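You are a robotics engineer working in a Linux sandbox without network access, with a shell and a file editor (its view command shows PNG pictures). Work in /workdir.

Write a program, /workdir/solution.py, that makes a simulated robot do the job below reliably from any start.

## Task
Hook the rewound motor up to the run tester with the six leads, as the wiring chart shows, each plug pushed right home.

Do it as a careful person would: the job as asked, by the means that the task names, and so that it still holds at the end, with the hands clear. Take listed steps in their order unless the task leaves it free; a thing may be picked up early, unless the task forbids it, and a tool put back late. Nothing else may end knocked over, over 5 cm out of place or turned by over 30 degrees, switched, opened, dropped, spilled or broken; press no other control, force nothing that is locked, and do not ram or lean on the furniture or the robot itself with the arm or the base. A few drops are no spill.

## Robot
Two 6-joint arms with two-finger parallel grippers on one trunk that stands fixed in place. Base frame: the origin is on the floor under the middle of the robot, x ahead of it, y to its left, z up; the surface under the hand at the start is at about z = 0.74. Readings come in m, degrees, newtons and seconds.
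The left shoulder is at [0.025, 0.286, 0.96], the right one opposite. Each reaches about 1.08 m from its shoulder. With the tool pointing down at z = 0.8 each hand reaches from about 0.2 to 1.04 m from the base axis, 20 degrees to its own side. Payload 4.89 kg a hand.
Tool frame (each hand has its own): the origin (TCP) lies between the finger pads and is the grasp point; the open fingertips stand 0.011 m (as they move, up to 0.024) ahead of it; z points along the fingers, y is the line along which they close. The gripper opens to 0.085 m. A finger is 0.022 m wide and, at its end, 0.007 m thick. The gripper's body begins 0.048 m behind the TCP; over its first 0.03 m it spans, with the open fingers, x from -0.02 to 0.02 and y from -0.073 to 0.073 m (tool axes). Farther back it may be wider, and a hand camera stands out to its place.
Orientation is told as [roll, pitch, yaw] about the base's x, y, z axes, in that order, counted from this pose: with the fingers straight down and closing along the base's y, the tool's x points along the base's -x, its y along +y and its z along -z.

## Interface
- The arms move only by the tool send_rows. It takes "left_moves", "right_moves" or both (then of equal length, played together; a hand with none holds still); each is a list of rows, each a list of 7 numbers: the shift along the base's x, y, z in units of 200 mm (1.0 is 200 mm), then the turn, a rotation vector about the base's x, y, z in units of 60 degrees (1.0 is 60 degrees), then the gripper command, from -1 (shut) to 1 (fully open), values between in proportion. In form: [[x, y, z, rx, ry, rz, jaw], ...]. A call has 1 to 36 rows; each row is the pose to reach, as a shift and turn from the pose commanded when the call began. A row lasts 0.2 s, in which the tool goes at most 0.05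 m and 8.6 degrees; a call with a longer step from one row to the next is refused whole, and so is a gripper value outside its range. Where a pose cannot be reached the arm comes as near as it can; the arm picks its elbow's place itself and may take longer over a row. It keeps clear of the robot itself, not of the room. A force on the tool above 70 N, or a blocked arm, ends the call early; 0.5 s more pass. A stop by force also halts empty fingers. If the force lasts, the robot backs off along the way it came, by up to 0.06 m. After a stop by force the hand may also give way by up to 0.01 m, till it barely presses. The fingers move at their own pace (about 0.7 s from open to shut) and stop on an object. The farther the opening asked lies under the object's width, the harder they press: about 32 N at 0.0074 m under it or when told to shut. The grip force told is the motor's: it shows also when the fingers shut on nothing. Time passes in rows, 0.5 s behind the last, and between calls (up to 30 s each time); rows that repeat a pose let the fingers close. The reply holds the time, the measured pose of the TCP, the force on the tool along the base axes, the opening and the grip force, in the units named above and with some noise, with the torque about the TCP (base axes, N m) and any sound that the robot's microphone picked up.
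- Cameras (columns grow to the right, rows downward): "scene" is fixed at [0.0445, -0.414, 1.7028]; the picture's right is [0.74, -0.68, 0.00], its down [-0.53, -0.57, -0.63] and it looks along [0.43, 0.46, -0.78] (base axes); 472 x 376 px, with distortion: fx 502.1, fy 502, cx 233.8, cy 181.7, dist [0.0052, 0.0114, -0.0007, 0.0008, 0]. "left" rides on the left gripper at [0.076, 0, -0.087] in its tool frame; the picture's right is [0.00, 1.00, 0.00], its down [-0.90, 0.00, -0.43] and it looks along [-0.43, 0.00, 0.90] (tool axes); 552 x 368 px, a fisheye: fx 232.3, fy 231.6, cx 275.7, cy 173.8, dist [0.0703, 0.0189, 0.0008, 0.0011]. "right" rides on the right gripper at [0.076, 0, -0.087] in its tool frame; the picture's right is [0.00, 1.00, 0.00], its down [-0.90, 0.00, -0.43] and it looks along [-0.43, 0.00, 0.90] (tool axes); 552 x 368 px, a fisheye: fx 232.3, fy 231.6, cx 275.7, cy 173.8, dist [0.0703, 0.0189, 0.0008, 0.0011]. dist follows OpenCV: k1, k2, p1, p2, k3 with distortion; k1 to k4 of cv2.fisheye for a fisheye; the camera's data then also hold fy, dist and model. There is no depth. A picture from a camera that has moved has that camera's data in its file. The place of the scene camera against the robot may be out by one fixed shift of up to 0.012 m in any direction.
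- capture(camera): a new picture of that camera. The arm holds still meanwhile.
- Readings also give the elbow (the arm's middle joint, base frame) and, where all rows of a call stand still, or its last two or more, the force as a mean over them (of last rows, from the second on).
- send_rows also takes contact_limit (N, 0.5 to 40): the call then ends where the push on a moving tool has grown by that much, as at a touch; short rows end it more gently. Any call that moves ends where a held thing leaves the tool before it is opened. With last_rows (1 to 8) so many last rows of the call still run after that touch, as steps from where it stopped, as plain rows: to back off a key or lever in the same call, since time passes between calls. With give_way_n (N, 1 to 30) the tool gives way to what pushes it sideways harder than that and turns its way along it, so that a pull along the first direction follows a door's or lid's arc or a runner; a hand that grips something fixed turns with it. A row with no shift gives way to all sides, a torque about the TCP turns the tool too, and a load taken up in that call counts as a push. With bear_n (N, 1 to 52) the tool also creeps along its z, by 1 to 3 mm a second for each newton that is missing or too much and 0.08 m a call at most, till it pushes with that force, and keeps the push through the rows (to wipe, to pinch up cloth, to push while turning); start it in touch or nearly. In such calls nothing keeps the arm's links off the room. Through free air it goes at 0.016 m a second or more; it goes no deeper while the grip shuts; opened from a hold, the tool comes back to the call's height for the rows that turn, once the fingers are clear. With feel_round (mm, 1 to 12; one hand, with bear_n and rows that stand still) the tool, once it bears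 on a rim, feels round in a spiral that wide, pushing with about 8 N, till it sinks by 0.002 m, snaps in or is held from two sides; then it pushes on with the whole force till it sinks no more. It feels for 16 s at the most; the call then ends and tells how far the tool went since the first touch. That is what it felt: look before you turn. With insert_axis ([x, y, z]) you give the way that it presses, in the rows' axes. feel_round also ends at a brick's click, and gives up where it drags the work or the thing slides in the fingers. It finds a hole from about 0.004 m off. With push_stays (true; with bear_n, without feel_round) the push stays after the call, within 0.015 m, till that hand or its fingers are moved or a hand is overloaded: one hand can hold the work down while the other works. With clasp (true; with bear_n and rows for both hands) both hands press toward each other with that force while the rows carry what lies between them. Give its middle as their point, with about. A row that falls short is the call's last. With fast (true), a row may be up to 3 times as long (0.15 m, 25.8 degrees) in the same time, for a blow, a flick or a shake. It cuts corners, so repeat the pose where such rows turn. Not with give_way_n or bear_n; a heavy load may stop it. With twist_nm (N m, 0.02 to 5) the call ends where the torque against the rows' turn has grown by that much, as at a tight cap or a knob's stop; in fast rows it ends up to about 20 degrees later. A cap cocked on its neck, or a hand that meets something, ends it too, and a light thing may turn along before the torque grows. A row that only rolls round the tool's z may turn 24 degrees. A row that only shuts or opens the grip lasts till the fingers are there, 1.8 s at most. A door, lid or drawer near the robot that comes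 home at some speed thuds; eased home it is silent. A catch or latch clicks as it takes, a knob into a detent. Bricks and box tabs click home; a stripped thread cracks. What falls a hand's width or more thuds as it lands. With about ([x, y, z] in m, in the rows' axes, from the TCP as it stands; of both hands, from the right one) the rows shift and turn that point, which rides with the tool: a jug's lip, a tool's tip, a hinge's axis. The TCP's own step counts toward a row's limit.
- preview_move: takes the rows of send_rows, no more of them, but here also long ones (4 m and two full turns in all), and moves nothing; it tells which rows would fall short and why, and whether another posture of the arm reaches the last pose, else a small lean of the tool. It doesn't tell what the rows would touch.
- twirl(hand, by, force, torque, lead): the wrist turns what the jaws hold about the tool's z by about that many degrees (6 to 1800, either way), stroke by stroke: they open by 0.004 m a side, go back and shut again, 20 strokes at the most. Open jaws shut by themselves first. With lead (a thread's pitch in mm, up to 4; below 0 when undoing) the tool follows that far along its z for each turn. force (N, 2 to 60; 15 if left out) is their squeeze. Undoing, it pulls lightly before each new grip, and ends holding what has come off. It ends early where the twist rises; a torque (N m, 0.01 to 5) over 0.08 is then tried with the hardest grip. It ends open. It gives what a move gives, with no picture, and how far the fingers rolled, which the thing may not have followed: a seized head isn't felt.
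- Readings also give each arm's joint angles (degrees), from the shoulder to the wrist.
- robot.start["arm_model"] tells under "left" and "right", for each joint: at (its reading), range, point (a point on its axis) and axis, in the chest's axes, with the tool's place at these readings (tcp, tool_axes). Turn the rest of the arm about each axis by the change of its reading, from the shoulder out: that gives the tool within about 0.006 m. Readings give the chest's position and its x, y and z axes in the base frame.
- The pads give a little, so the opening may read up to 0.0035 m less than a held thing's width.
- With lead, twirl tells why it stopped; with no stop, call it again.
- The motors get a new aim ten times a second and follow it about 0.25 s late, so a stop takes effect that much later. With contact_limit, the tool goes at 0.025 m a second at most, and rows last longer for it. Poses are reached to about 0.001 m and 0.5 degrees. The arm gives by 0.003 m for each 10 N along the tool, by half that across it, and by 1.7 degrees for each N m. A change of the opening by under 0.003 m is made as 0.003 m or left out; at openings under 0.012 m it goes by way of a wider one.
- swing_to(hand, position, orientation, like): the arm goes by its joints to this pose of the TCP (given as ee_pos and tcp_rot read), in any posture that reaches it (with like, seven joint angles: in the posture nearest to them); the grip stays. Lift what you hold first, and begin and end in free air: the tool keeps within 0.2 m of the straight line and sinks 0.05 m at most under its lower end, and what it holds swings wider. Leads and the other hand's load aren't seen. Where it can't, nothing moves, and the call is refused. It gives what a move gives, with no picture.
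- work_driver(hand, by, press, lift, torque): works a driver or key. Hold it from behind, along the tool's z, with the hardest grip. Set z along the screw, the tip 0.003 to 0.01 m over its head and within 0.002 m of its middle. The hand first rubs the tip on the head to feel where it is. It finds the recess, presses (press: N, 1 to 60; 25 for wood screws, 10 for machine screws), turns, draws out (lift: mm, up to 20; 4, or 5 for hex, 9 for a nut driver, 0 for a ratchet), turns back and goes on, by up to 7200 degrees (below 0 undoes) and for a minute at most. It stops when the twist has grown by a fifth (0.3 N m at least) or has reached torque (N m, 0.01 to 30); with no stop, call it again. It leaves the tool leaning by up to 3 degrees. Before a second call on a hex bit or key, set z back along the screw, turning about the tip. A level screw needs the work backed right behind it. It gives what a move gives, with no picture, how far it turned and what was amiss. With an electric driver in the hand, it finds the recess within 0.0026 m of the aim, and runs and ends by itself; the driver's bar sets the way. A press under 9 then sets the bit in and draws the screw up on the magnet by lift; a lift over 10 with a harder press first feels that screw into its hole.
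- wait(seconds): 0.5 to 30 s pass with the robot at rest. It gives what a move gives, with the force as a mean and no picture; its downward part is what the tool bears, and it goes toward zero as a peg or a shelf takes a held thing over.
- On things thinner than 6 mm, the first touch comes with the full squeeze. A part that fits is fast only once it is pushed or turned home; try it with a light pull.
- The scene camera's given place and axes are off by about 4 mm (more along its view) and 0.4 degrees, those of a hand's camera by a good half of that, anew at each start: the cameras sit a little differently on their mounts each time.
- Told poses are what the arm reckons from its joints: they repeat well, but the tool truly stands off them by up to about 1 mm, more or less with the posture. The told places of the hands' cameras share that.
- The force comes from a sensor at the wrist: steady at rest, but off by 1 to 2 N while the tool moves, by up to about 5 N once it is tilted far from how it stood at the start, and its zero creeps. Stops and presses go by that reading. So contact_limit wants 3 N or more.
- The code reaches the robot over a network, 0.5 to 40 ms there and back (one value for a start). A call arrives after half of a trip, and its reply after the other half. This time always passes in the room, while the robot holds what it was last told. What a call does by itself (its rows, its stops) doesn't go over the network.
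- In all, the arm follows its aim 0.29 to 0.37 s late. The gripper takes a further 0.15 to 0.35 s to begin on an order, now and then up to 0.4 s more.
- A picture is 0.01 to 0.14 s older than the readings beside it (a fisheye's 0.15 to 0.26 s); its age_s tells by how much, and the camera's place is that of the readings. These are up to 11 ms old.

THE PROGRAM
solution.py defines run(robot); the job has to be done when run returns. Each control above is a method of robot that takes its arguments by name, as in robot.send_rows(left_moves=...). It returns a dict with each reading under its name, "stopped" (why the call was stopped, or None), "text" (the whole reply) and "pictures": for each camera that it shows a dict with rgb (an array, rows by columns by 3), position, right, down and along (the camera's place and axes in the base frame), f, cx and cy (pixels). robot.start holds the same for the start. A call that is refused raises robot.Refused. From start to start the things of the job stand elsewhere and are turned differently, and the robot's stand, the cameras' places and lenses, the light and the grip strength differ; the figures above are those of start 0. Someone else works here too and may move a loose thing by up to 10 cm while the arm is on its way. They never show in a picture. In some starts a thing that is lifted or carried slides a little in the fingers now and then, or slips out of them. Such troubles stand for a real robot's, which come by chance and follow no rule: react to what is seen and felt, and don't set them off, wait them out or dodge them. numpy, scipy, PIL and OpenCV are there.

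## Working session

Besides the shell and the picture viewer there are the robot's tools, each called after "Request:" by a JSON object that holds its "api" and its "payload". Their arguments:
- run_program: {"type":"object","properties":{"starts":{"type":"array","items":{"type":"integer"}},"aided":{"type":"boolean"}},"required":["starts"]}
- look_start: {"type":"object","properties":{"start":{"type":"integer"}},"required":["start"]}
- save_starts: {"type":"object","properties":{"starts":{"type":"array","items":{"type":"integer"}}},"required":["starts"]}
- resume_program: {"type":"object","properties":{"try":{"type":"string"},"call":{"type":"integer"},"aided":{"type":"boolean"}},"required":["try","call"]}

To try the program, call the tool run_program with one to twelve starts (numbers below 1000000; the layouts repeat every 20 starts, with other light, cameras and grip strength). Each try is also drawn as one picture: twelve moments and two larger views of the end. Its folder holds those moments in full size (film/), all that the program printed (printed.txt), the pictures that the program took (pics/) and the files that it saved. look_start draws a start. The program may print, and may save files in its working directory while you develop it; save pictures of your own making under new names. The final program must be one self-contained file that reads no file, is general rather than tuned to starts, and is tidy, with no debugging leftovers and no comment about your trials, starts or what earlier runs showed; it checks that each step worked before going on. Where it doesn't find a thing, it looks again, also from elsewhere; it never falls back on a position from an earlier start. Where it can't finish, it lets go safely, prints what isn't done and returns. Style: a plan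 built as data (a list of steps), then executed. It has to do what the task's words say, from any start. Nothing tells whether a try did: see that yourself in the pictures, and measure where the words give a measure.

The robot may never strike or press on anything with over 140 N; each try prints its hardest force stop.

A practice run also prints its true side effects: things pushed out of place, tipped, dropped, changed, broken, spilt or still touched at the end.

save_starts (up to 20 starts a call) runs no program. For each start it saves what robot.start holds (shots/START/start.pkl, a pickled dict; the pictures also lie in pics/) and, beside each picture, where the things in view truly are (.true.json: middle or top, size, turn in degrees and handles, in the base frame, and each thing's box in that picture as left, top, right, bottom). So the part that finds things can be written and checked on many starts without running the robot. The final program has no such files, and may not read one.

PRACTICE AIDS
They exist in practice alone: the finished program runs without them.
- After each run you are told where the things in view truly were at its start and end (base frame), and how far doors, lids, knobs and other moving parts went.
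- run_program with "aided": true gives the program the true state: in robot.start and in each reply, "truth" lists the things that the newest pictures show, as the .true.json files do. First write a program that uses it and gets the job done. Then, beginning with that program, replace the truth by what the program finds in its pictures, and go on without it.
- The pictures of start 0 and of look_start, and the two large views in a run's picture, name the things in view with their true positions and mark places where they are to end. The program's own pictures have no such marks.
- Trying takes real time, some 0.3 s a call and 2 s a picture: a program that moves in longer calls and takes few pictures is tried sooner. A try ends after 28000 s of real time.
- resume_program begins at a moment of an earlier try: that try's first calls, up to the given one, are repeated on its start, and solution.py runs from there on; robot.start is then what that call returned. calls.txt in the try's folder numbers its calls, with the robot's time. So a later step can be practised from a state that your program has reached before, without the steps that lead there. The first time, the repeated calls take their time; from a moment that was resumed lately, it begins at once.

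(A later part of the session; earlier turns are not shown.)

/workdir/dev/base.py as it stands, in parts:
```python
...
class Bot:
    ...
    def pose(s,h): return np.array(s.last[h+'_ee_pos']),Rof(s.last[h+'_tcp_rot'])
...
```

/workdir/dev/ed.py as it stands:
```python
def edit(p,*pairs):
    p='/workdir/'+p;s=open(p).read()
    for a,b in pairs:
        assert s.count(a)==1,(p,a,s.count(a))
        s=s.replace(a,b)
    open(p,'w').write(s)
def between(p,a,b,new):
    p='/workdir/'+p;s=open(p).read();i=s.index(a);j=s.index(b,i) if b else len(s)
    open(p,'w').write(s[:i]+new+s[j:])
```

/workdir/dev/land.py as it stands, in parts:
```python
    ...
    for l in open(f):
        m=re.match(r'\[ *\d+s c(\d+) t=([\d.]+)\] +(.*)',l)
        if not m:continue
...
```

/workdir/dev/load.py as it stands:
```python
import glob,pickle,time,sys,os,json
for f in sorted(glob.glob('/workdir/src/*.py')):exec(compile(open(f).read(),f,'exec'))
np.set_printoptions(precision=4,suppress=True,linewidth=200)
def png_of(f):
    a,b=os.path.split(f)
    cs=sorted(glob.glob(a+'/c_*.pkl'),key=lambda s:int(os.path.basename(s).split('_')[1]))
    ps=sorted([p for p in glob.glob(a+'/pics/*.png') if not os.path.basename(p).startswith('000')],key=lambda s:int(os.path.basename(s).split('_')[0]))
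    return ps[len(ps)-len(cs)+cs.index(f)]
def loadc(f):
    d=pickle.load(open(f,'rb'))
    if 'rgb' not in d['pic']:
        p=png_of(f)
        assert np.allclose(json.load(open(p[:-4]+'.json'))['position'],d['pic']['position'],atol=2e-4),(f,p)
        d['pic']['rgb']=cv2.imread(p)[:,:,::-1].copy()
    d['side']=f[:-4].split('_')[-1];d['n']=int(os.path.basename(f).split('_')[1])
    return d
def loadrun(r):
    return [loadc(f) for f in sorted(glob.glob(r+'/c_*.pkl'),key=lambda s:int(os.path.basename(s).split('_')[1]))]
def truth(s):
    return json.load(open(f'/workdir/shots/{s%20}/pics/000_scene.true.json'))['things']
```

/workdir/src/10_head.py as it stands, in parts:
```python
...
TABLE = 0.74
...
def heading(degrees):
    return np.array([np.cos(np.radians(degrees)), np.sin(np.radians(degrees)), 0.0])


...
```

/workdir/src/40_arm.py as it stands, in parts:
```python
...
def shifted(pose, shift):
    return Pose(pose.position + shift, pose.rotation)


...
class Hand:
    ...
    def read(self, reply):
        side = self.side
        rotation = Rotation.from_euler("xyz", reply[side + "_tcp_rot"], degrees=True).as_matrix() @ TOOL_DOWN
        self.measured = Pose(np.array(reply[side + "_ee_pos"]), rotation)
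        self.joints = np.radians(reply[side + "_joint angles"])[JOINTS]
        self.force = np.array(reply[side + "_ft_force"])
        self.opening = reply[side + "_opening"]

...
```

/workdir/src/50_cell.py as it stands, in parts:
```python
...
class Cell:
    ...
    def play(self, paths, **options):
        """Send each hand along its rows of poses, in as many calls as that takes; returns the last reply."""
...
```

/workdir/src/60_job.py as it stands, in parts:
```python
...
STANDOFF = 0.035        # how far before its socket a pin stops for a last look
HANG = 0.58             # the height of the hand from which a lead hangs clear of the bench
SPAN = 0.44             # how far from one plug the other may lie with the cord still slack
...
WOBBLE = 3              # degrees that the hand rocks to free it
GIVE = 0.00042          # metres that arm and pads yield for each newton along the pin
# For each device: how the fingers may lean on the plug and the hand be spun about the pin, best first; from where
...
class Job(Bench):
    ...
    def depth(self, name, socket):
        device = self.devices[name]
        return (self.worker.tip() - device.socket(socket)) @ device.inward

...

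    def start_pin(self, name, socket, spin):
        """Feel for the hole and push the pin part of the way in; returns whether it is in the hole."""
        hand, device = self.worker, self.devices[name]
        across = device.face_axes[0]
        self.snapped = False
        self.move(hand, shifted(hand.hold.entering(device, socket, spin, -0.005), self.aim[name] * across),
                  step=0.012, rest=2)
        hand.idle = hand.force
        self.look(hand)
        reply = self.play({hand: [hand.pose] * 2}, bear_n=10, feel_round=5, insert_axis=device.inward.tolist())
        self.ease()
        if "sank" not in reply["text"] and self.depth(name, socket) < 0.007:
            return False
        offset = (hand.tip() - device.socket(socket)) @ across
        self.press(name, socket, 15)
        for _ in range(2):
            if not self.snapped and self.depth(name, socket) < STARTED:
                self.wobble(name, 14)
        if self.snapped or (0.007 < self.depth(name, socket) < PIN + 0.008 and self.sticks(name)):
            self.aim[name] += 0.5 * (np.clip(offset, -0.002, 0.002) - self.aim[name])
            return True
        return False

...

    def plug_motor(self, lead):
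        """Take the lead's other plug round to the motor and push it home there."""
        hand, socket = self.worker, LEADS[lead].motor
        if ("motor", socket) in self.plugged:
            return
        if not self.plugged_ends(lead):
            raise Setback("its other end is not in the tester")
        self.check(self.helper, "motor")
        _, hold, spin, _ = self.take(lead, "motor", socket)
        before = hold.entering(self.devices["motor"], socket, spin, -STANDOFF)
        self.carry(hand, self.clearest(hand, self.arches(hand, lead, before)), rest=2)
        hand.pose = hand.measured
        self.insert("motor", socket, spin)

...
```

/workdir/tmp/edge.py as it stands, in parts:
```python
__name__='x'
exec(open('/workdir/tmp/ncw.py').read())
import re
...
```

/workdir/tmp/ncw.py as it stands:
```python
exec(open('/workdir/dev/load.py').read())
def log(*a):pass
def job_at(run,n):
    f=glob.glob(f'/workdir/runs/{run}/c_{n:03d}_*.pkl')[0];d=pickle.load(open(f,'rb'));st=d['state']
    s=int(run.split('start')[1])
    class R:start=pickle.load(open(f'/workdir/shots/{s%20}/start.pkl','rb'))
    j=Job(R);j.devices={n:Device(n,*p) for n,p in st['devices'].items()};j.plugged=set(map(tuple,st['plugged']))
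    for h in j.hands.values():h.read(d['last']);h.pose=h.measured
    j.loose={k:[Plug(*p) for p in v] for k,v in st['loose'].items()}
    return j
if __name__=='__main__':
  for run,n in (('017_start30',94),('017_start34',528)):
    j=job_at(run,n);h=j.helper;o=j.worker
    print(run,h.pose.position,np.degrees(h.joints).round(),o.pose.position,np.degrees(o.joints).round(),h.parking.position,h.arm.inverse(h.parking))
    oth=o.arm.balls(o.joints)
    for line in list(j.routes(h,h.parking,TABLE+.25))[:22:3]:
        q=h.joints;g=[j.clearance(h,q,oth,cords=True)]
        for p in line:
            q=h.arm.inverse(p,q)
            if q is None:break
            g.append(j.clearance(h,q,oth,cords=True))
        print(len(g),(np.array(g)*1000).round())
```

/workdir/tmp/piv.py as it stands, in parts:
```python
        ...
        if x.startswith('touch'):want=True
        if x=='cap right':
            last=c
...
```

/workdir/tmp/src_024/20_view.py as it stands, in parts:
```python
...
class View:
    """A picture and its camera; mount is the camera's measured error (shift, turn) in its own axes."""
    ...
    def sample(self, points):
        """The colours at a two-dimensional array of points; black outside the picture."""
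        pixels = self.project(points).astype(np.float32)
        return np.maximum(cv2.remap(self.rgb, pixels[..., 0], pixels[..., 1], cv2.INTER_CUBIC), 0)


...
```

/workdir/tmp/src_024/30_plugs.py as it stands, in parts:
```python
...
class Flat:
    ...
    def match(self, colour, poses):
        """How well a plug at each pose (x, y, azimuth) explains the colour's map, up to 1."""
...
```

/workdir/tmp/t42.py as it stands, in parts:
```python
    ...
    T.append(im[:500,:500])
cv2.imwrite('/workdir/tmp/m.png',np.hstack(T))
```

Request:
{"api": "run_program", "payload": {"starts": [5,9,13,10,2,7,12,15]}}

```text
start 5: the program ran to its end; ended at 106 s after 86 calls; force stops 0; side effects: none; picture: runs/029_start5/film.png
truly, at the start (base frame, m): red lead middle [0.527, -0.291, 0.742]; red plug middle [0.51, -0.141, 0.746], turned 179.0 degrees; red plug middle [0.55, -0.142, 0.746], turned 0.0 degrees; yellow lead middle [0.33, 0.14, 0.74]; yellow plug middle [0.403, 0.008, 0.746], turned 22.0 degrees; yellow plug middle [0.365, -0.007, 0.746], turned 22.0 degrees; blue lead middle [0.65, -0.452, 0.742]; blue plug middle [0.5, -0.462, 0.746], turned -94.0 degrees; blue plug middle [0.502, -0.423, 0.746], turned 87.0 degrees; green lead middle [0.518, 0.148, 0.742]; green plug middle [0.507, -0.003, 0.746], turned -12.0 degrees; green plug middle [0.468, 0.005, 0.746], turned 169.0 degrees; white lead middle [0.395, -0.236, 0.742]; white plug middle [0.384, -0.085, 0.746], turned 176.0 degrees; white plug middle [0.424, -0.088, 0.746], turned -3.0 degrees; white lead middle [0.563, 0.371, 0.742]
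truly, at the end (base frame, m): red lead middle [0.527, -0.291, 0.742]; red plug middle [0.51, -0.141, 0.746], turned 179.0 degrees; red plug middle [0.55, -0.142, 0.746], turned 0.0 degrees; yellow lead middle [0.397, 0.137, 0.742]; yellow plug middle [0.438, -0.015, 0.746], turned 8.0 degrees; yellow plug middle [0.362, -0.01, 0.746], turned 175.0 degrees; blue lead middle [0.65, -0.452, 0.742]; blue plug middle [0.5, -0.462, 0.746], turned -94.0 degrees; blue plug middle [0.502, -0.423, 0.746], turned 87.0 degrees; green lead middle [0.518, 0.148, 0.742]; green plug middle [0.507, -0.003, 0.746], turned -12.0 degrees; green plug middle [0.468, 0.005, 0.746], turned 169.0 degrees; white lead middle [0.456, -0.223, 0.742]; white plug middle [0.38, -0.086, 0.746], turned 22.0 degrees; white plug middle [0.446, -0.073, 0.746], turned -164.0 degrees; white lead middle [0.563, 0.371, 0.742]
y [-0.16  0.05  0.11] f [-0.15 -0.03  0.11]

start 9: the program ran to its end; ended at 107 s after 86 calls; force stops 0; side effects: none; picture: runs/029_start9/film.png
truly, at the start (base frame, m): red lead middle [0.39, -0.232, 0.742]; red plug middle [0.417, -0.084, 0.746], turned 162.0 degrees; red plug middle [0.455, -0.096, 0.746], turned -17.0 degrees; yellow lead middle [0.264, 0.22, 0.73]; yellow plug middle [0.342, 0.095, 0.746], turned 27.0 degrees; yellow plug middle [0.305, 0.076, 0.746], turned 27.0 degrees; blue lead middle [0.616, -0.359, 0.742]; blue plug middle [0.466, -0.342, 0.746], turned -104.0 degrees; blue plug middle [0.476, -0.303, 0.746], turned 77.0 degrees; green lead middle [0.465, 0.154, 0.742]; green plug middle [0.465, 0.003, 0.746], turned -31.0 degrees; green plug middle [0.431, 0.023, 0.746], turned 150.0 degrees; white lead middle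 [0.281, -0.243, 0.74]; white plug middle [0.312, -0.095, 0.746], turned -20.0 degrees; white plug middle [0.35, -0.108, 0.746], turned -20.0 degrees; white lead middle [0.531, 0.388, 0.742]
truly, at the end (base frame, m): red lead middle [0.39, -0.232, 0.742]; red plug middle [0.417, -0.084, 0.746], turned 162.0 degrees; red plug middle [0.455, -0.096, 0.746], turned -18.0 degrees; yellow lead middle [0.323, 0.226, 0.742]; yellow plug middle [0.379, 0.084, 0.746], turned -169.0 degrees; yellow plug middle [0.305, 0.072, 0.746], turned 1.0 degrees; blue lead middle [0.616, -0.359, 0.742]; blue plug middle [0.466, -0.342, 0.746], turned -104.0 degrees; blue plug middle [0.476, -0.303, 0.746], turned 77.0 degrees; green lead middle [0.465, 0.154, 0.742]; green plug middle [0.465, 0.003, 0.746], turned -31.0 degrees; green plug middle [0.431, 0.023, 0.746], turned 150.0 degrees; white lead middle [0.345, -0.24, 0.744]; white plug middle [0.308, -0.094, 0.746], turned 6.0 degrees; white plug middle [0.379, -0.088, 0.746], turned -6.0 degrees; white lead middle [0.531, 0.388, 0.742]
y [-0.14  0.04  0.11] f [-0.15 -0.15  0.11]

start 13: the program ran to its end; ended at 103 s after 86 calls; force stops 0; side effects: none; picture: runs/029_start13/film.png
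truly, at the start (base frame, m): red lead middle [0.493, -0.173, 0.742]; red plug middle [0.448, -0.036, 0.746], turned -155.0 degrees; red plug middle [0.484, -0.019, 0.746], turned 26.0 degrees; yellow lead middle [0.298, 0.256, 0.742]; yellow plug middle [0.357, 0.117, 0.746], turned 15.0 degrees; yellow plug middle [0.318, 0.107, 0.746], turned -164.0 degrees; blue lead middle [0.672, -0.378, 0.742]; blue plug middle [0.522, -0.358, 0.746], turned -106.0 degrees; blue plug middle [0.533, -0.319, 0.746], turned 75.0 degrees; green lead middle [0.418, 0.199, 0.742]; green plug middle [0.466, 0.056, 0.746], turned 11.0 degrees; green plug middle [0.427, 0.048, 0.746], turned -168.0 degrees; white lead middle [0.305, -0.229, 0.742]; white plug middle [0.309, -0.078, 0.746], turned 171.0 degrees; white plug middle [0.348, -0.084, 0.746], turned -8.0 degrees; white lead middle [0.644, 0.519, 0.742]
truly, at the end (base frame, m): red lead middle [0.493, -0.173, 0.742]; red plug middle [0.448, -0.036, 0.746], turned -155.0 degrees; red plug middle [0.484, -0.019, 0.746], turned 26.0 degrees; yellow lead middle [0.359, 0.254, 0.743]; yellow plug middle [0.392, 0.105, 0.746], turned 4.0 degrees; yellow plug middle [0.315, 0.106, 0.746], turned -6.0 degrees; blue lead middle [0.672, -0.378, 0.742]; blue plug middle [0.522, -0.358, 0.746], turned -106.0 degrees; blue plug middle [0.533, -0.319, 0.746], turned 75.0 degrees; green lead middle [0.418, 0.199, 0.742]; green plug middle [0.466, 0.056, 0.746], turned 11.0 degrees; green plug middle [0.427, 0.048, 0.746], turned -169.0 degrees; white lead middle [0.391, -0.203, 0.742]; white plug middle [0.304, -0.078, 0.746], turned -153.0 degrees; white plug middle [0.377, -0.047, 0.746], turned -167.0 degrees; white lead middle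 [0.644, 0.519, 0.742]
y [-0.15  0.07  0.11] f [-0.17 -0.11  0.11]

start 10: the program ran to its end; ended at 97 s after 80 calls; force stops 0; side effects: none; picture: runs/029_start10/film.png
truly, at the start (base frame, m): red lead middle [0.688, -0.221, 0.742]; red plug middle [0.633, -0.08, 0.746], turned -167.0 degrees; red plug middle [0.672, -0.071, 0.746], turned 14.0 degrees; yellow lead middle [0.491, 0.253, 0.742]; yellow plug middle [0.549, 0.113, 0.746], turned 16.0 degrees; yellow plug middle [0.511, 0.103, 0.746], turned 16.0 degrees; blue lead middle [0.69, -0.441, 0.742]; blue plug middle [0.552, -0.378, 0.746], turned -122.0 degrees; blue plug middle [0.573, -0.344, 0.746], turned 59.0 degrees; green lead middle [0.67, 0.26, 0.742]; green plug middle [0.653, 0.11, 0.746], turned -14.0 degrees; green plug middle [0.614, 0.12, 0.746], turned 167.0 degrees; white lead middle [0.608, -0.123, 0.742]; white plug middle [0.574, 0.024, 0.746], turned -175.0 degrees; white plug middle [0.614, 0.028, 0.746], turned 6.0 degrees; white lead middle [0.872, 0.49, 0.742]
truly, at the end (base frame, m): red lead middle [0.688, -0.221, 0.742]; red plug middle [0.633, -0.08, 0.746], turned -166.0 degrees; red plug middle [0.672, -0.071, 0.746], turned 14.0 degrees; yellow lead middle [0.541, 0.252, 0.742]; yellow plug middle [0.585, 0.105, 0.746], turned 7.0 degrees; yellow plug middle [0.508, 0.101, 0.746], turned -3.0 degrees; blue lead middle [0.69, -0.441, 0.742]; blue plug middle [0.552, -0.378, 0.746], turned -122.0 degrees; blue plug middle [0.573, -0.344, 0.746], turned 59.0 degrees; green lead middle [0.67, 0.26, 0.742]; green plug middle [0.653, 0.11, 0.746], turned -14.0 degrees; green plug middle [0.614, 0.12, 0.746], turned 167.0 degrees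; white lead middle [0.638, -0.115, 0.743]; white plug middle [0.572, 0.022, 0.746], turned 20.0 degrees; white plug middle [0.606, 0.03, 0.746], turned -157.0 degrees; white lead middle [0.872, 0.49, 0.742]
y [-0.15  0.07  0.11] f [-0.13 -0.01  0.11]

start 2: the program ran to its end; ended at 99 s after 79 calls; force stops 0; side effects: none; picture: runs/029_start2/film.png
truly, at the start (base frame, m): red lead middle [0.52, -0.223, 0.742]; red plug middle [0.509, -0.072, 0.746], turned 176.0 degrees; red plug middle [0.549, -0.075, 0.746], turned -2.0 degrees; yellow lead middle [0.449, 0.16, 0.742]; yellow plug middle [0.463, 0.01, 0.746], turned -2.0 degrees; yellow plug middle [0.422, 0.01, 0.746], turned -5.0 degrees; blue lead middle [0.718, -0.419, 0.742]; blue plug middle [0.591, -0.502, 0.746], turned -65.0 degrees; blue plug middle [0.574, -0.466, 0.746], turned 116.0 degrees; green lead middle [0.498, 0.213, 0.743]; green plug middle [0.535, 0.061, 0.746], turned -171.0 degrees; green plug middle [0.496, 0.069, 0.746], turned -175.0 degrees; white lead middle [0.366, -0.254, 0.727]; white plug middle [0.392, -0.107, 0.746], turned -22.0 degrees; white plug middle [0.43, -0.122, 0.746], turned -22.0 degrees; white lead middle [0.74, 0.282, 0.742]
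truly, at the end (base frame, m): red lead middle [0.52, -0.223, 0.742]; red plug middle [0.509, -0.072, 0.746], turned 176.0 degrees; red plug middle [0.549, -0.075, 0.746], turned -2.0 degrees; yellow lead middle [0.482, 0.152, 0.745]; yellow plug middle [0.468, 0.004, 0.746], turned 96.0 degrees; yellow plug middle [0.418, 0.01, 0.746], turned 160.0 degrees; blue lead middle [0.718, -0.419, 0.742]; blue plug middle [0.591, -0.502, 0.746], turned -65.0 degrees; blue plug middle [0.574, -0.466, 0.746], turned 116.0 degrees; green lead middle [0.501, 0.212, 0.742]; green plug middle [0.534, 0.061, 0.746], turned 9.0 degrees; green plug middle [0.496, 0.066, 0.746], turned 6.0 degrees; white lead middle [0.436, -0.241, 0.744]; white plug middle [0.383, -0.1, 0.746], turned 23.0 degrees; white plug middle [0.454, -0.095, 0.746], turned 166.0 degrees; white lead middle [0.74, 0.282, 0.742]
y [-0.15  0.05  0.11] f [-0.15 -0.06  0.12]

start 7: the program ran to its end; ended at 104 s after 88 calls; force stops 0; side effects: none; picture: runs/029_start7/film.png
truly, at the start (base frame, m): red lead middle [0.421, -0.33, 0.742]; red plug middle [0.437, -0.189, 0.746], turned -178.0 degrees; red plug middle [0.477, -0.187, 0.746], turned 4.0 degrees; yellow lead middle [0.343, 0.251, 0.742]; yellow plug middle [0.346, 0.103, 0.746], turned -7.0 degrees; yellow plug middle [0.305, 0.102, 0.746], turned -92.0 degrees; blue lead middle [0.596, -0.341, 0.742]; blue plug middle [0.452, -0.388, 0.746], turned -80.0 degrees; blue plug middle [0.445, -0.348, 0.746], turned 101.0 degrees; green lead middle [0.392, 0.171, 0.742]; green plug middle [0.407, 0.017, 0.746], turned 1.0 degrees; green plug middle [0.368, 0.027, 0.746], turned 1.0 degrees; white lead middle [0.365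, -0.242, 0.742]; white plug middle [0.329, -0.1, 0.746], turned -162.0 degrees; white plug middle [0.367, -0.088, 0.746], turned 19.0 degrees; white lead middle [0.633, 0.397, 0.742]
truly, at the end (base frame, m): red lead middle [0.421, -0.33, 0.742]; red plug middle [0.436, -0.189, 0.746], turned -177.0 degrees; red plug middle [0.476, -0.187, 0.746], turned 3.0 degrees; yellow lead middle [0.391, 0.235, 0.743]; yellow plug middle [0.385, 0.083, 0.746], turned -12.0 degrees; yellow plug middle [0.303, 0.104, 0.746], turned -27.0 degrees; blue lead middle [0.596, -0.341, 0.742]; blue plug middle [0.452, -0.388, 0.746], turned -80.0 degrees; blue plug middle [0.445, -0.348, 0.746], turned 100.0 degrees; green lead middle [0.392, 0.171, 0.742]; green plug middle [0.407, 0.017, 0.746], turned 1.0 degrees; green plug middle [0.368, 0.027, 0.746], turned 1.0 degrees; white lead middle [0.419, -0.224, 0.744]; white plug middle [0.328, -0.101, 0.746], turned -148.0 degrees; white plug middle [0.4, -0.073, 0.746], turned -146.0 degrees; white lead middle [0.633, 0.397, 0.742]
y [-0.17  0.1   0.11] f [-0.16 -0.08  0.11]

start 12: the program ran to its end; ended at 102 s after 79 calls; force stops 0; side effects: none; picture: runs/029_start12/film.png
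truly, at the start (base frame, m): red lead middle [0.53, -0.18, 0.745]; red plug middle [0.488, -0.033, 0.746], turned -177.0 degrees; red plug middle [0.527, -0.031, 0.746], turned 4.0 degrees; yellow lead middle [0.412, 0.298, 0.742]; yellow plug middle [0.428, 0.148, 0.746], turned -2.0 degrees; yellow plug middle [0.388, 0.149, 0.746], turned 179.0 degrees; blue lead middle [0.679, -0.296, 0.742]; blue plug middle [0.529, -0.316, 0.746], turned -90.0 degrees; blue plug middle [0.529, -0.276, 0.746], turned 92.0 degrees; green lead middle [0.549, 0.22, 0.742]; green plug middle [0.567, 0.068, 0.746], turned -12.0 degrees; green plug middle [0.528, 0.076, 0.746], turned 169.0 degrees; white lead middle [0.485, -0.142, 0.742]; white plug middle [0.402, -0.015, 0.746], turned -155.0 degrees; white plug middle [0.438, 0.002, 0.746], turned 27.0 degrees; white lead middle [0.736, 0.527, 0.742]
truly, at the end (base frame, m): red lead middle [0.547, -0.176, 0.744]; red plug middle [0.488, -0.035, 0.746], turned 18.0 degrees; red plug middle [0.527, -0.031, 0.746], turned 3.0 degrees; yellow lead middle [0.458, 0.286, 0.742]; yellow plug middle [0.462, 0.133, 0.746], turned -7.0 degrees; yellow plug middle [0.384, 0.15, 0.746], turned -22.0 degrees; blue lead middle [0.679, -0.296, 0.742]; blue plug middle [0.529, -0.316, 0.746], turned -90.0 degrees; blue plug middle [0.529, -0.276, 0.746], turned 90.0 degrees; green lead middle [0.549, 0.22, 0.742]; green plug middle [0.567, 0.068, 0.746], turned -12.0 degrees; green plug middle [0.528, 0.076, 0.746], turned 169.0 degrees; white lead middle [0.522, -0.122, 0.744]; white plug middle [0.4, -0.018, 0.746], turned -135.0 degrees; white plug middle [0.481, 0.023, 0.746], turned -136.0 degrees; white lead middle [0.736, 0.527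, 0.742]
y [-0.19  0.05  0.11] f [-0.18 -0.08  0.11]

start 15: the program ran to its end; ended at 105 s after 83 calls; force stops 0; side effects: none; picture: runs/029_start15/film.png
truly, at the start (base frame, m): red lead middle [0.54, -0.324, 0.742]; red plug middle [0.531, -0.179, 0.746], turned -173.0 degrees; red plug middle [0.57, -0.174, 0.746], turned 9.0 degrees; yellow lead middle [0.509, 0.113, 0.742]; yellow plug middle [0.559, -0.03, 0.746], turned 10.0 degrees; yellow plug middle [0.519, -0.038, 0.746], turned -167.0 degrees; blue lead middle [0.701, -0.46, 0.742]; blue plug middle [0.559, -0.408, 0.746], turned -118.0 degrees; blue plug middle [0.578, -0.372, 0.746], turned 63.0 degrees; green lead middle [0.58, 0.216, 0.743]; green plug middle [0.56, 0.066, 0.746], turned -15.0 degrees; green plug middle [0.522, 0.077, 0.746], turned 82.0 degrees; white lead middle [0.374, -0.138, 0.739]; white plug middle [0.42, 0.006, 0.746], turned -26.0 degrees; white plug middle [0.456, -0.012, 0.746], turned -26.0 degrees; white lead middle [0.593, 0.309, 0.743]
truly, at the end (base frame, m): red lead middle [0.54, -0.324, 0.742]; red plug middle [0.531, -0.179, 0.746], turned -173.0 degrees; red plug middle [0.57, -0.174, 0.746], turned 9.0 degrees; yellow lead middle [0.497, 0.103, 0.742]; yellow plug middle [0.559, -0.03, 0.746], turned -171.0 degrees; yellow plug middle [0.526, -0.049, 0.746], turned -161.0 degrees; blue lead middle [0.701, -0.46, 0.742]; blue plug middle [0.559, -0.408, 0.746], turned -118.0 degrees; blue plug middle [0.578, -0.372, 0.746], turned 63.0 degrees; green lead middle [0.58, 0.216, 0.743]; green plug middle [0.56, 0.066, 0.746], turned -15.0 degrees; green plug middle [0.522, 0.077, 0.746], turned 25.0 degrees; white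 lead middle [0.45, -0.139, 0.742]; white plug middle [0.417, 0.01, 0.746], turned -175.0 degrees; white plug middle [0.494, 0.011, 0.746], turned -8.0 degrees; white lead middle [0.593, 0.309, 0.743]
y [-0.14 -0.03  0.11] f [-0.16  0.01  0.11]
```

```bash
cd /workdir; cat > tmp/fp.py <<'E'
__name__='x'
exec(open('/workdir/tmp/ncw.py').read())
import re
cases=[]
for f in sorted(glob.glob('/workdir/runs/02[348]_start*/log.txt')):
    run=f.split('/')[3];last=None;caps=[];motor=False
    for l in open(f):
        m=re.match(r'\[ *\d+s c(\d+) t=([\d.]+)\] +(.*)',l)
        if not m:continue
        n,x=int(m[1]),m[3]
        if '=====' in x:motor='plug_motor' in x
        if x.startswith('cap right'):caps.append(n)
        if x.startswith('grasp right'):g=caps[-1];xy=[float(a) for a in re.findall(r'-?\d+\.\d+',x.split('[')[1].split(']')[0])];az=int(x.split(']')[1].split()[0])
        if 'feel_round' in x and motor:cases.append((run,g,caps[-2],caps[-1],xy,az,'sank' in x))
pickle.dump(cases,open('/workdir/tmp/cases.pkl','wb'))
T=[]
bad=[c for c in cases if not c[-1]];good=[c for c in cases if c[-1]][::40][:3]
for run,g,p,b,xy,az,ok in bad+good:
    d=loadc(glob.glob(f'/workdir/runs/{run}/c_{g:03d}_*.pkl')[0]);v=View(d['pic'],d['state']['mounts']['right'])
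    u,w=np.meshgrid(np.linspace(-.04,.04,160),np.linspace(.05,-.07,240))
    P=np.r_[xy,TABLE+.006]+w[...,None]*heading(az)-u[...,None]*heading(az+90)
    a=np.clip(v.sample(P),0,255).astype(np.uint8)[:,:,::-1].copy()
    cv2.putText(a,f"{run[-2:]} c{g} {'ok' if ok else 'NO'}",(2,12),0,.45,(255,0,255))
    r=[a]
    for n in (p,b):
        im=loadc(glob.glob(f'/workdir/runs/{run}/c_{n:03d}_*.pkl')[0])['pic']['rgb'][:,:,::-1]
        r.append(cv2.resize(im[130:260,249:303],(160,385),interpolation=cv2.INTER_CUBIC))
    T.append(np.vstack(r))
cv2.imwrite('/workdir/tmp/m.png',np.hstack(T));print(len(cases),len(bad))
E
python tmp/fp.py
```

```text
130 12
```

View /workdir/tmp/m.png

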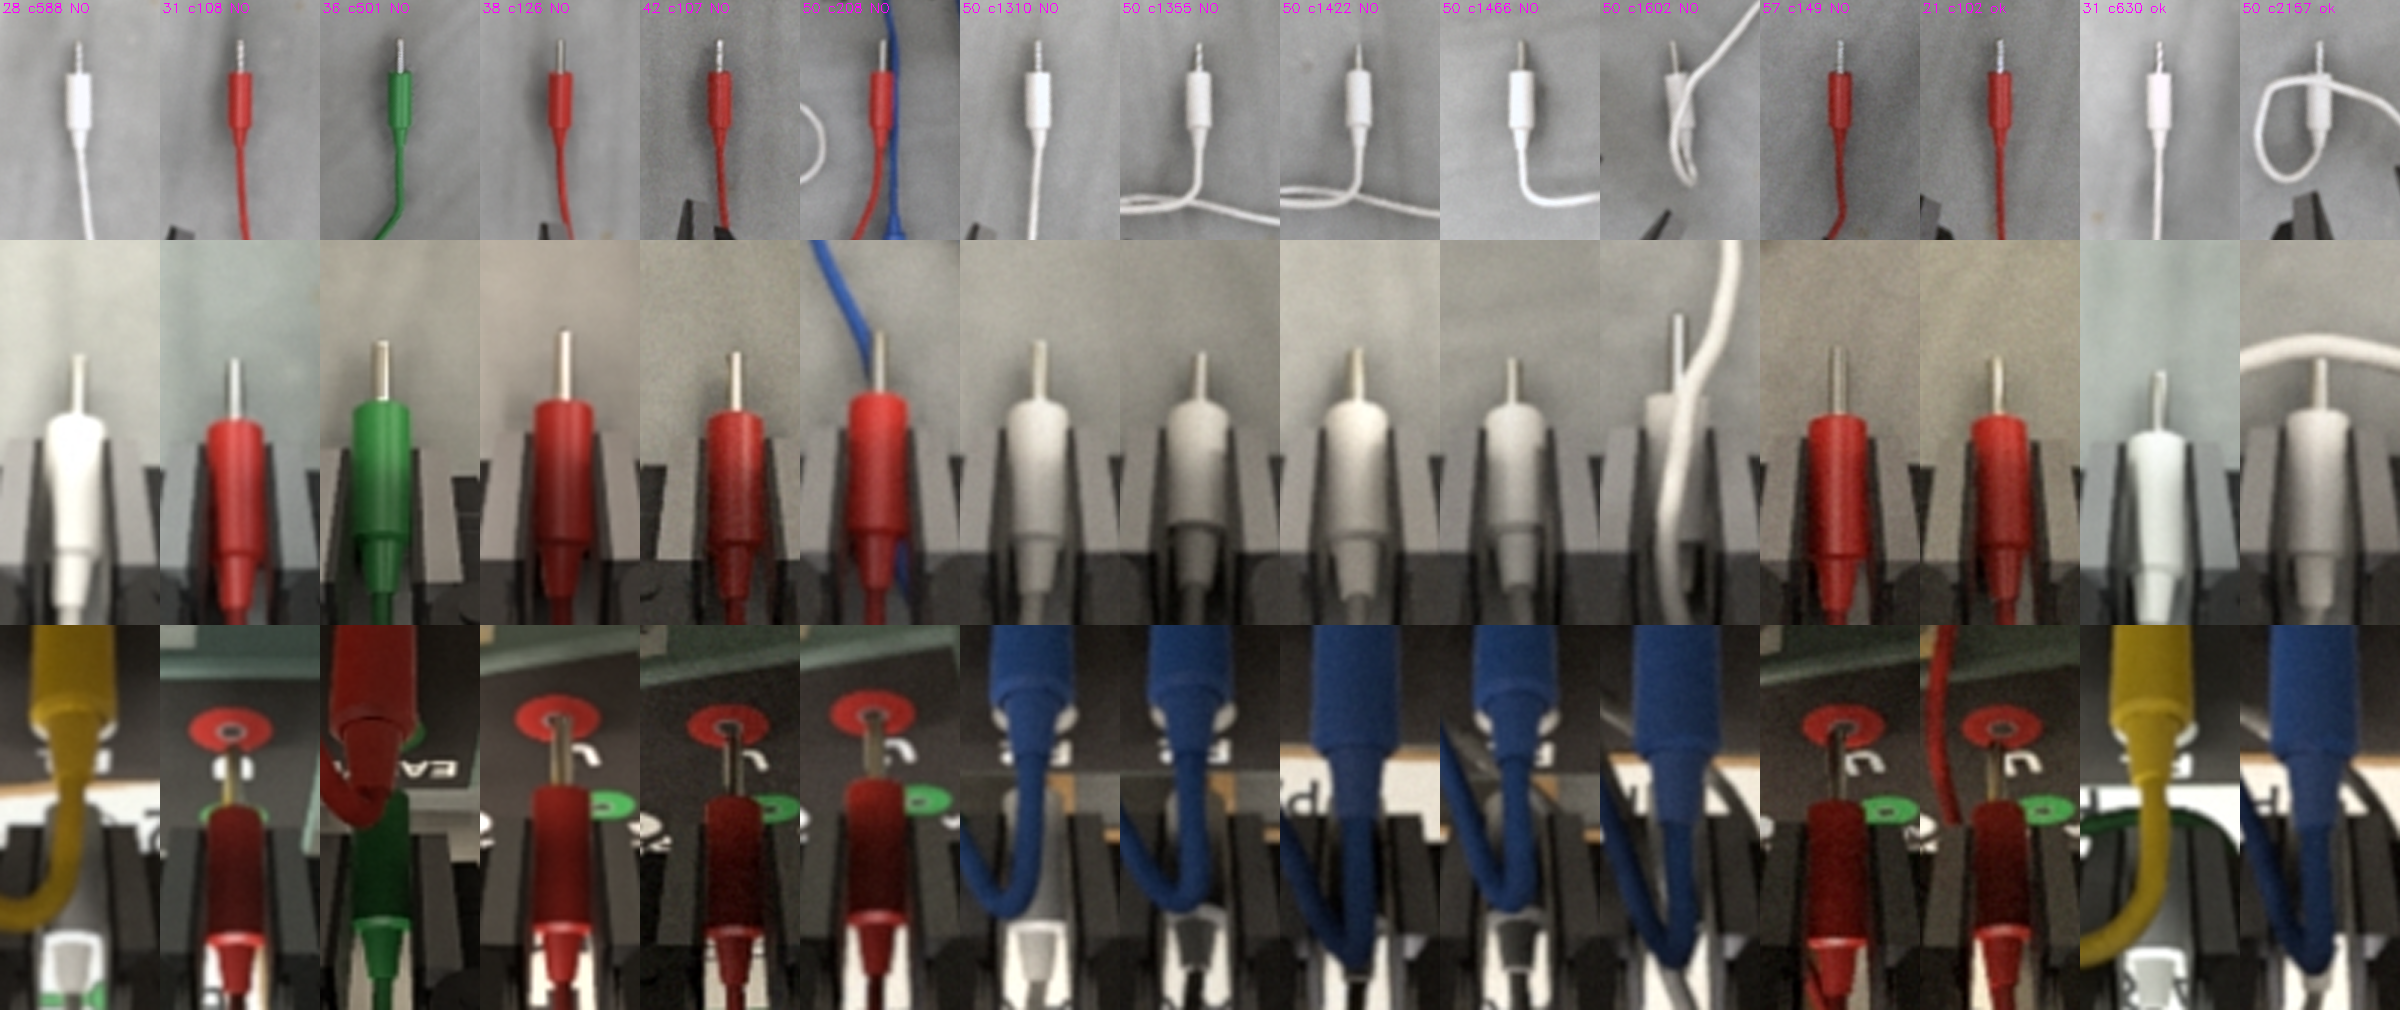

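```bash
cd /workdir && python - <<'E'
exec(open('/workdir/dev/ed.py').read())
edit('src/60_job.py',
("""GIVE = 0.00042 ""","""# Where a pin is tapped to find its hole: farther out the way that a plug can pivot in the fingers than across it.
TAPS = sorted(((0.002 * i + 0.001 * (j % 2), 0.0017 * j) for i in range(-4, 5) for j in range(-2, 3)),
              key=lambda tap: np.hypot(tap[0] / 2, tap[1]))[:25]
GIVE = 0.00042 """),
("""    def start_pin(self, name, socket, spin):""",
'''    def tap(self, name, socket):
        """Tap the pin on the face round where it stands until it dips, and leave it over the deepest place."""
        hand, inward = self.worker, self.devices[name].inward
        start, across, depths, places = hand.pose, hand.pose.rotation[:, 1], [], []
        for along, aside in TAPS:
            places.append(shifted(start, along * np.cross(inward, across) + aside * across))
            down = shifted(places[-1], (HOVER + min([0.001, *depths]) + 0.0035) * inward)
            self.play({hand: [places[-1], down, down]})
            depths.append(self.depth(name, socket))
            self.play({hand: [places[-1]]})
            if max(depths) > min([0.001, *depths]) + 0.002:
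                break
        log("   TAPS", (np.array(depths) * 1000).round(1), np.array(TAPS[np.argmax(depths)]) * 1000)
        self.play({hand: [places[np.argmax(depths)]]})

    def start_pin(self, name, socket, spin):'''),
("""socket, spin, -0.005), self.aim""","""socket, spin, -HOVER), self.aim"""),
("""        reply = self.play({hand: [hand.pose] * 2}, bear_n=10""","""        self.tap(name, socket)
        reply = self.play({hand: [hand.pose] * 2}, bear_n=10"""),
("""HANG = 0.58 ""","""HOVER = 0.005           # and from how far it is tapped
HANG = 0.58 """))
import pickle
print([(c[0],c[3]) for c in pickle.load(open('tmp/cases.pkl','rb')) if not c[-1]])
E
python dev/lg.py 028_start57 170 174 | cut -c1-150; python dev/ins.py 028_start57 | head -3
```

```text
[('024_start28', 610), ('024_start31', 130), ('024_start36', 523), ('024_start38', 148), ('024_start42', 129), ('028_start50', 233), ('028_start50', 1331), ('028_start50', 1376), ('028_start50', 1443), ('028_start50', 1487), ('028_start50', 1622), ('028_start57', 173)]
170 R3 p=[0.5703 0.1903 0.9755] r=[-0.3 -35.4 -21.5] F=[0.6 -0.3 2.5] o=0.0116  
171 R1 p=[0.5701 0.1905 0.9758] r=[-0.3 -35.4 -21.5] F=[0.5 -0.2 2.4] o=0.0116  
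172 R5 p=[0.5703 0.1905 0.9452] r=[0.1 -34.9 -22.3] F=[0.7 0.0 2.6] o=0.0116  
173 cap right
174 R2 p=[0.5722 0.1845 0.9311] r=[0.8 -35.2 -22.7] F=[4.0 2.1 11.3] o=0.0116 {'bear_n': 10 'feel_round': 5} ['the right tool went since the first tou
## 028_start57
119 tester red     t45 s20 k0 feel  6s ok [12.9  1.3  1.4] Fmax 17 end 17.4  | 
174 motor red      t55 s15 k-10 feel 18s NO [ 2.2 -5.6 -9.2] Fmax 14 end 9.8 NOSNAP | 
```

```bash
cd /workdir && wc -l src/*.py && cat dev/build.sh
```

```text
  127 src/10_head.py
  225 src/20_view.py
  154 src/30_plugs.py
  210 src/40_arm.py
  176 src/50_cell.py
  190 src/55_bench.py
  606 src/60_job.py
   49 src/70_plan.py
 1737 total
#!/bin/sh
cd /workdir; cat src/*.py dev/hooks.py "$@" > solution.py; python -m py_compile solution.py && wc -l solution.py
```

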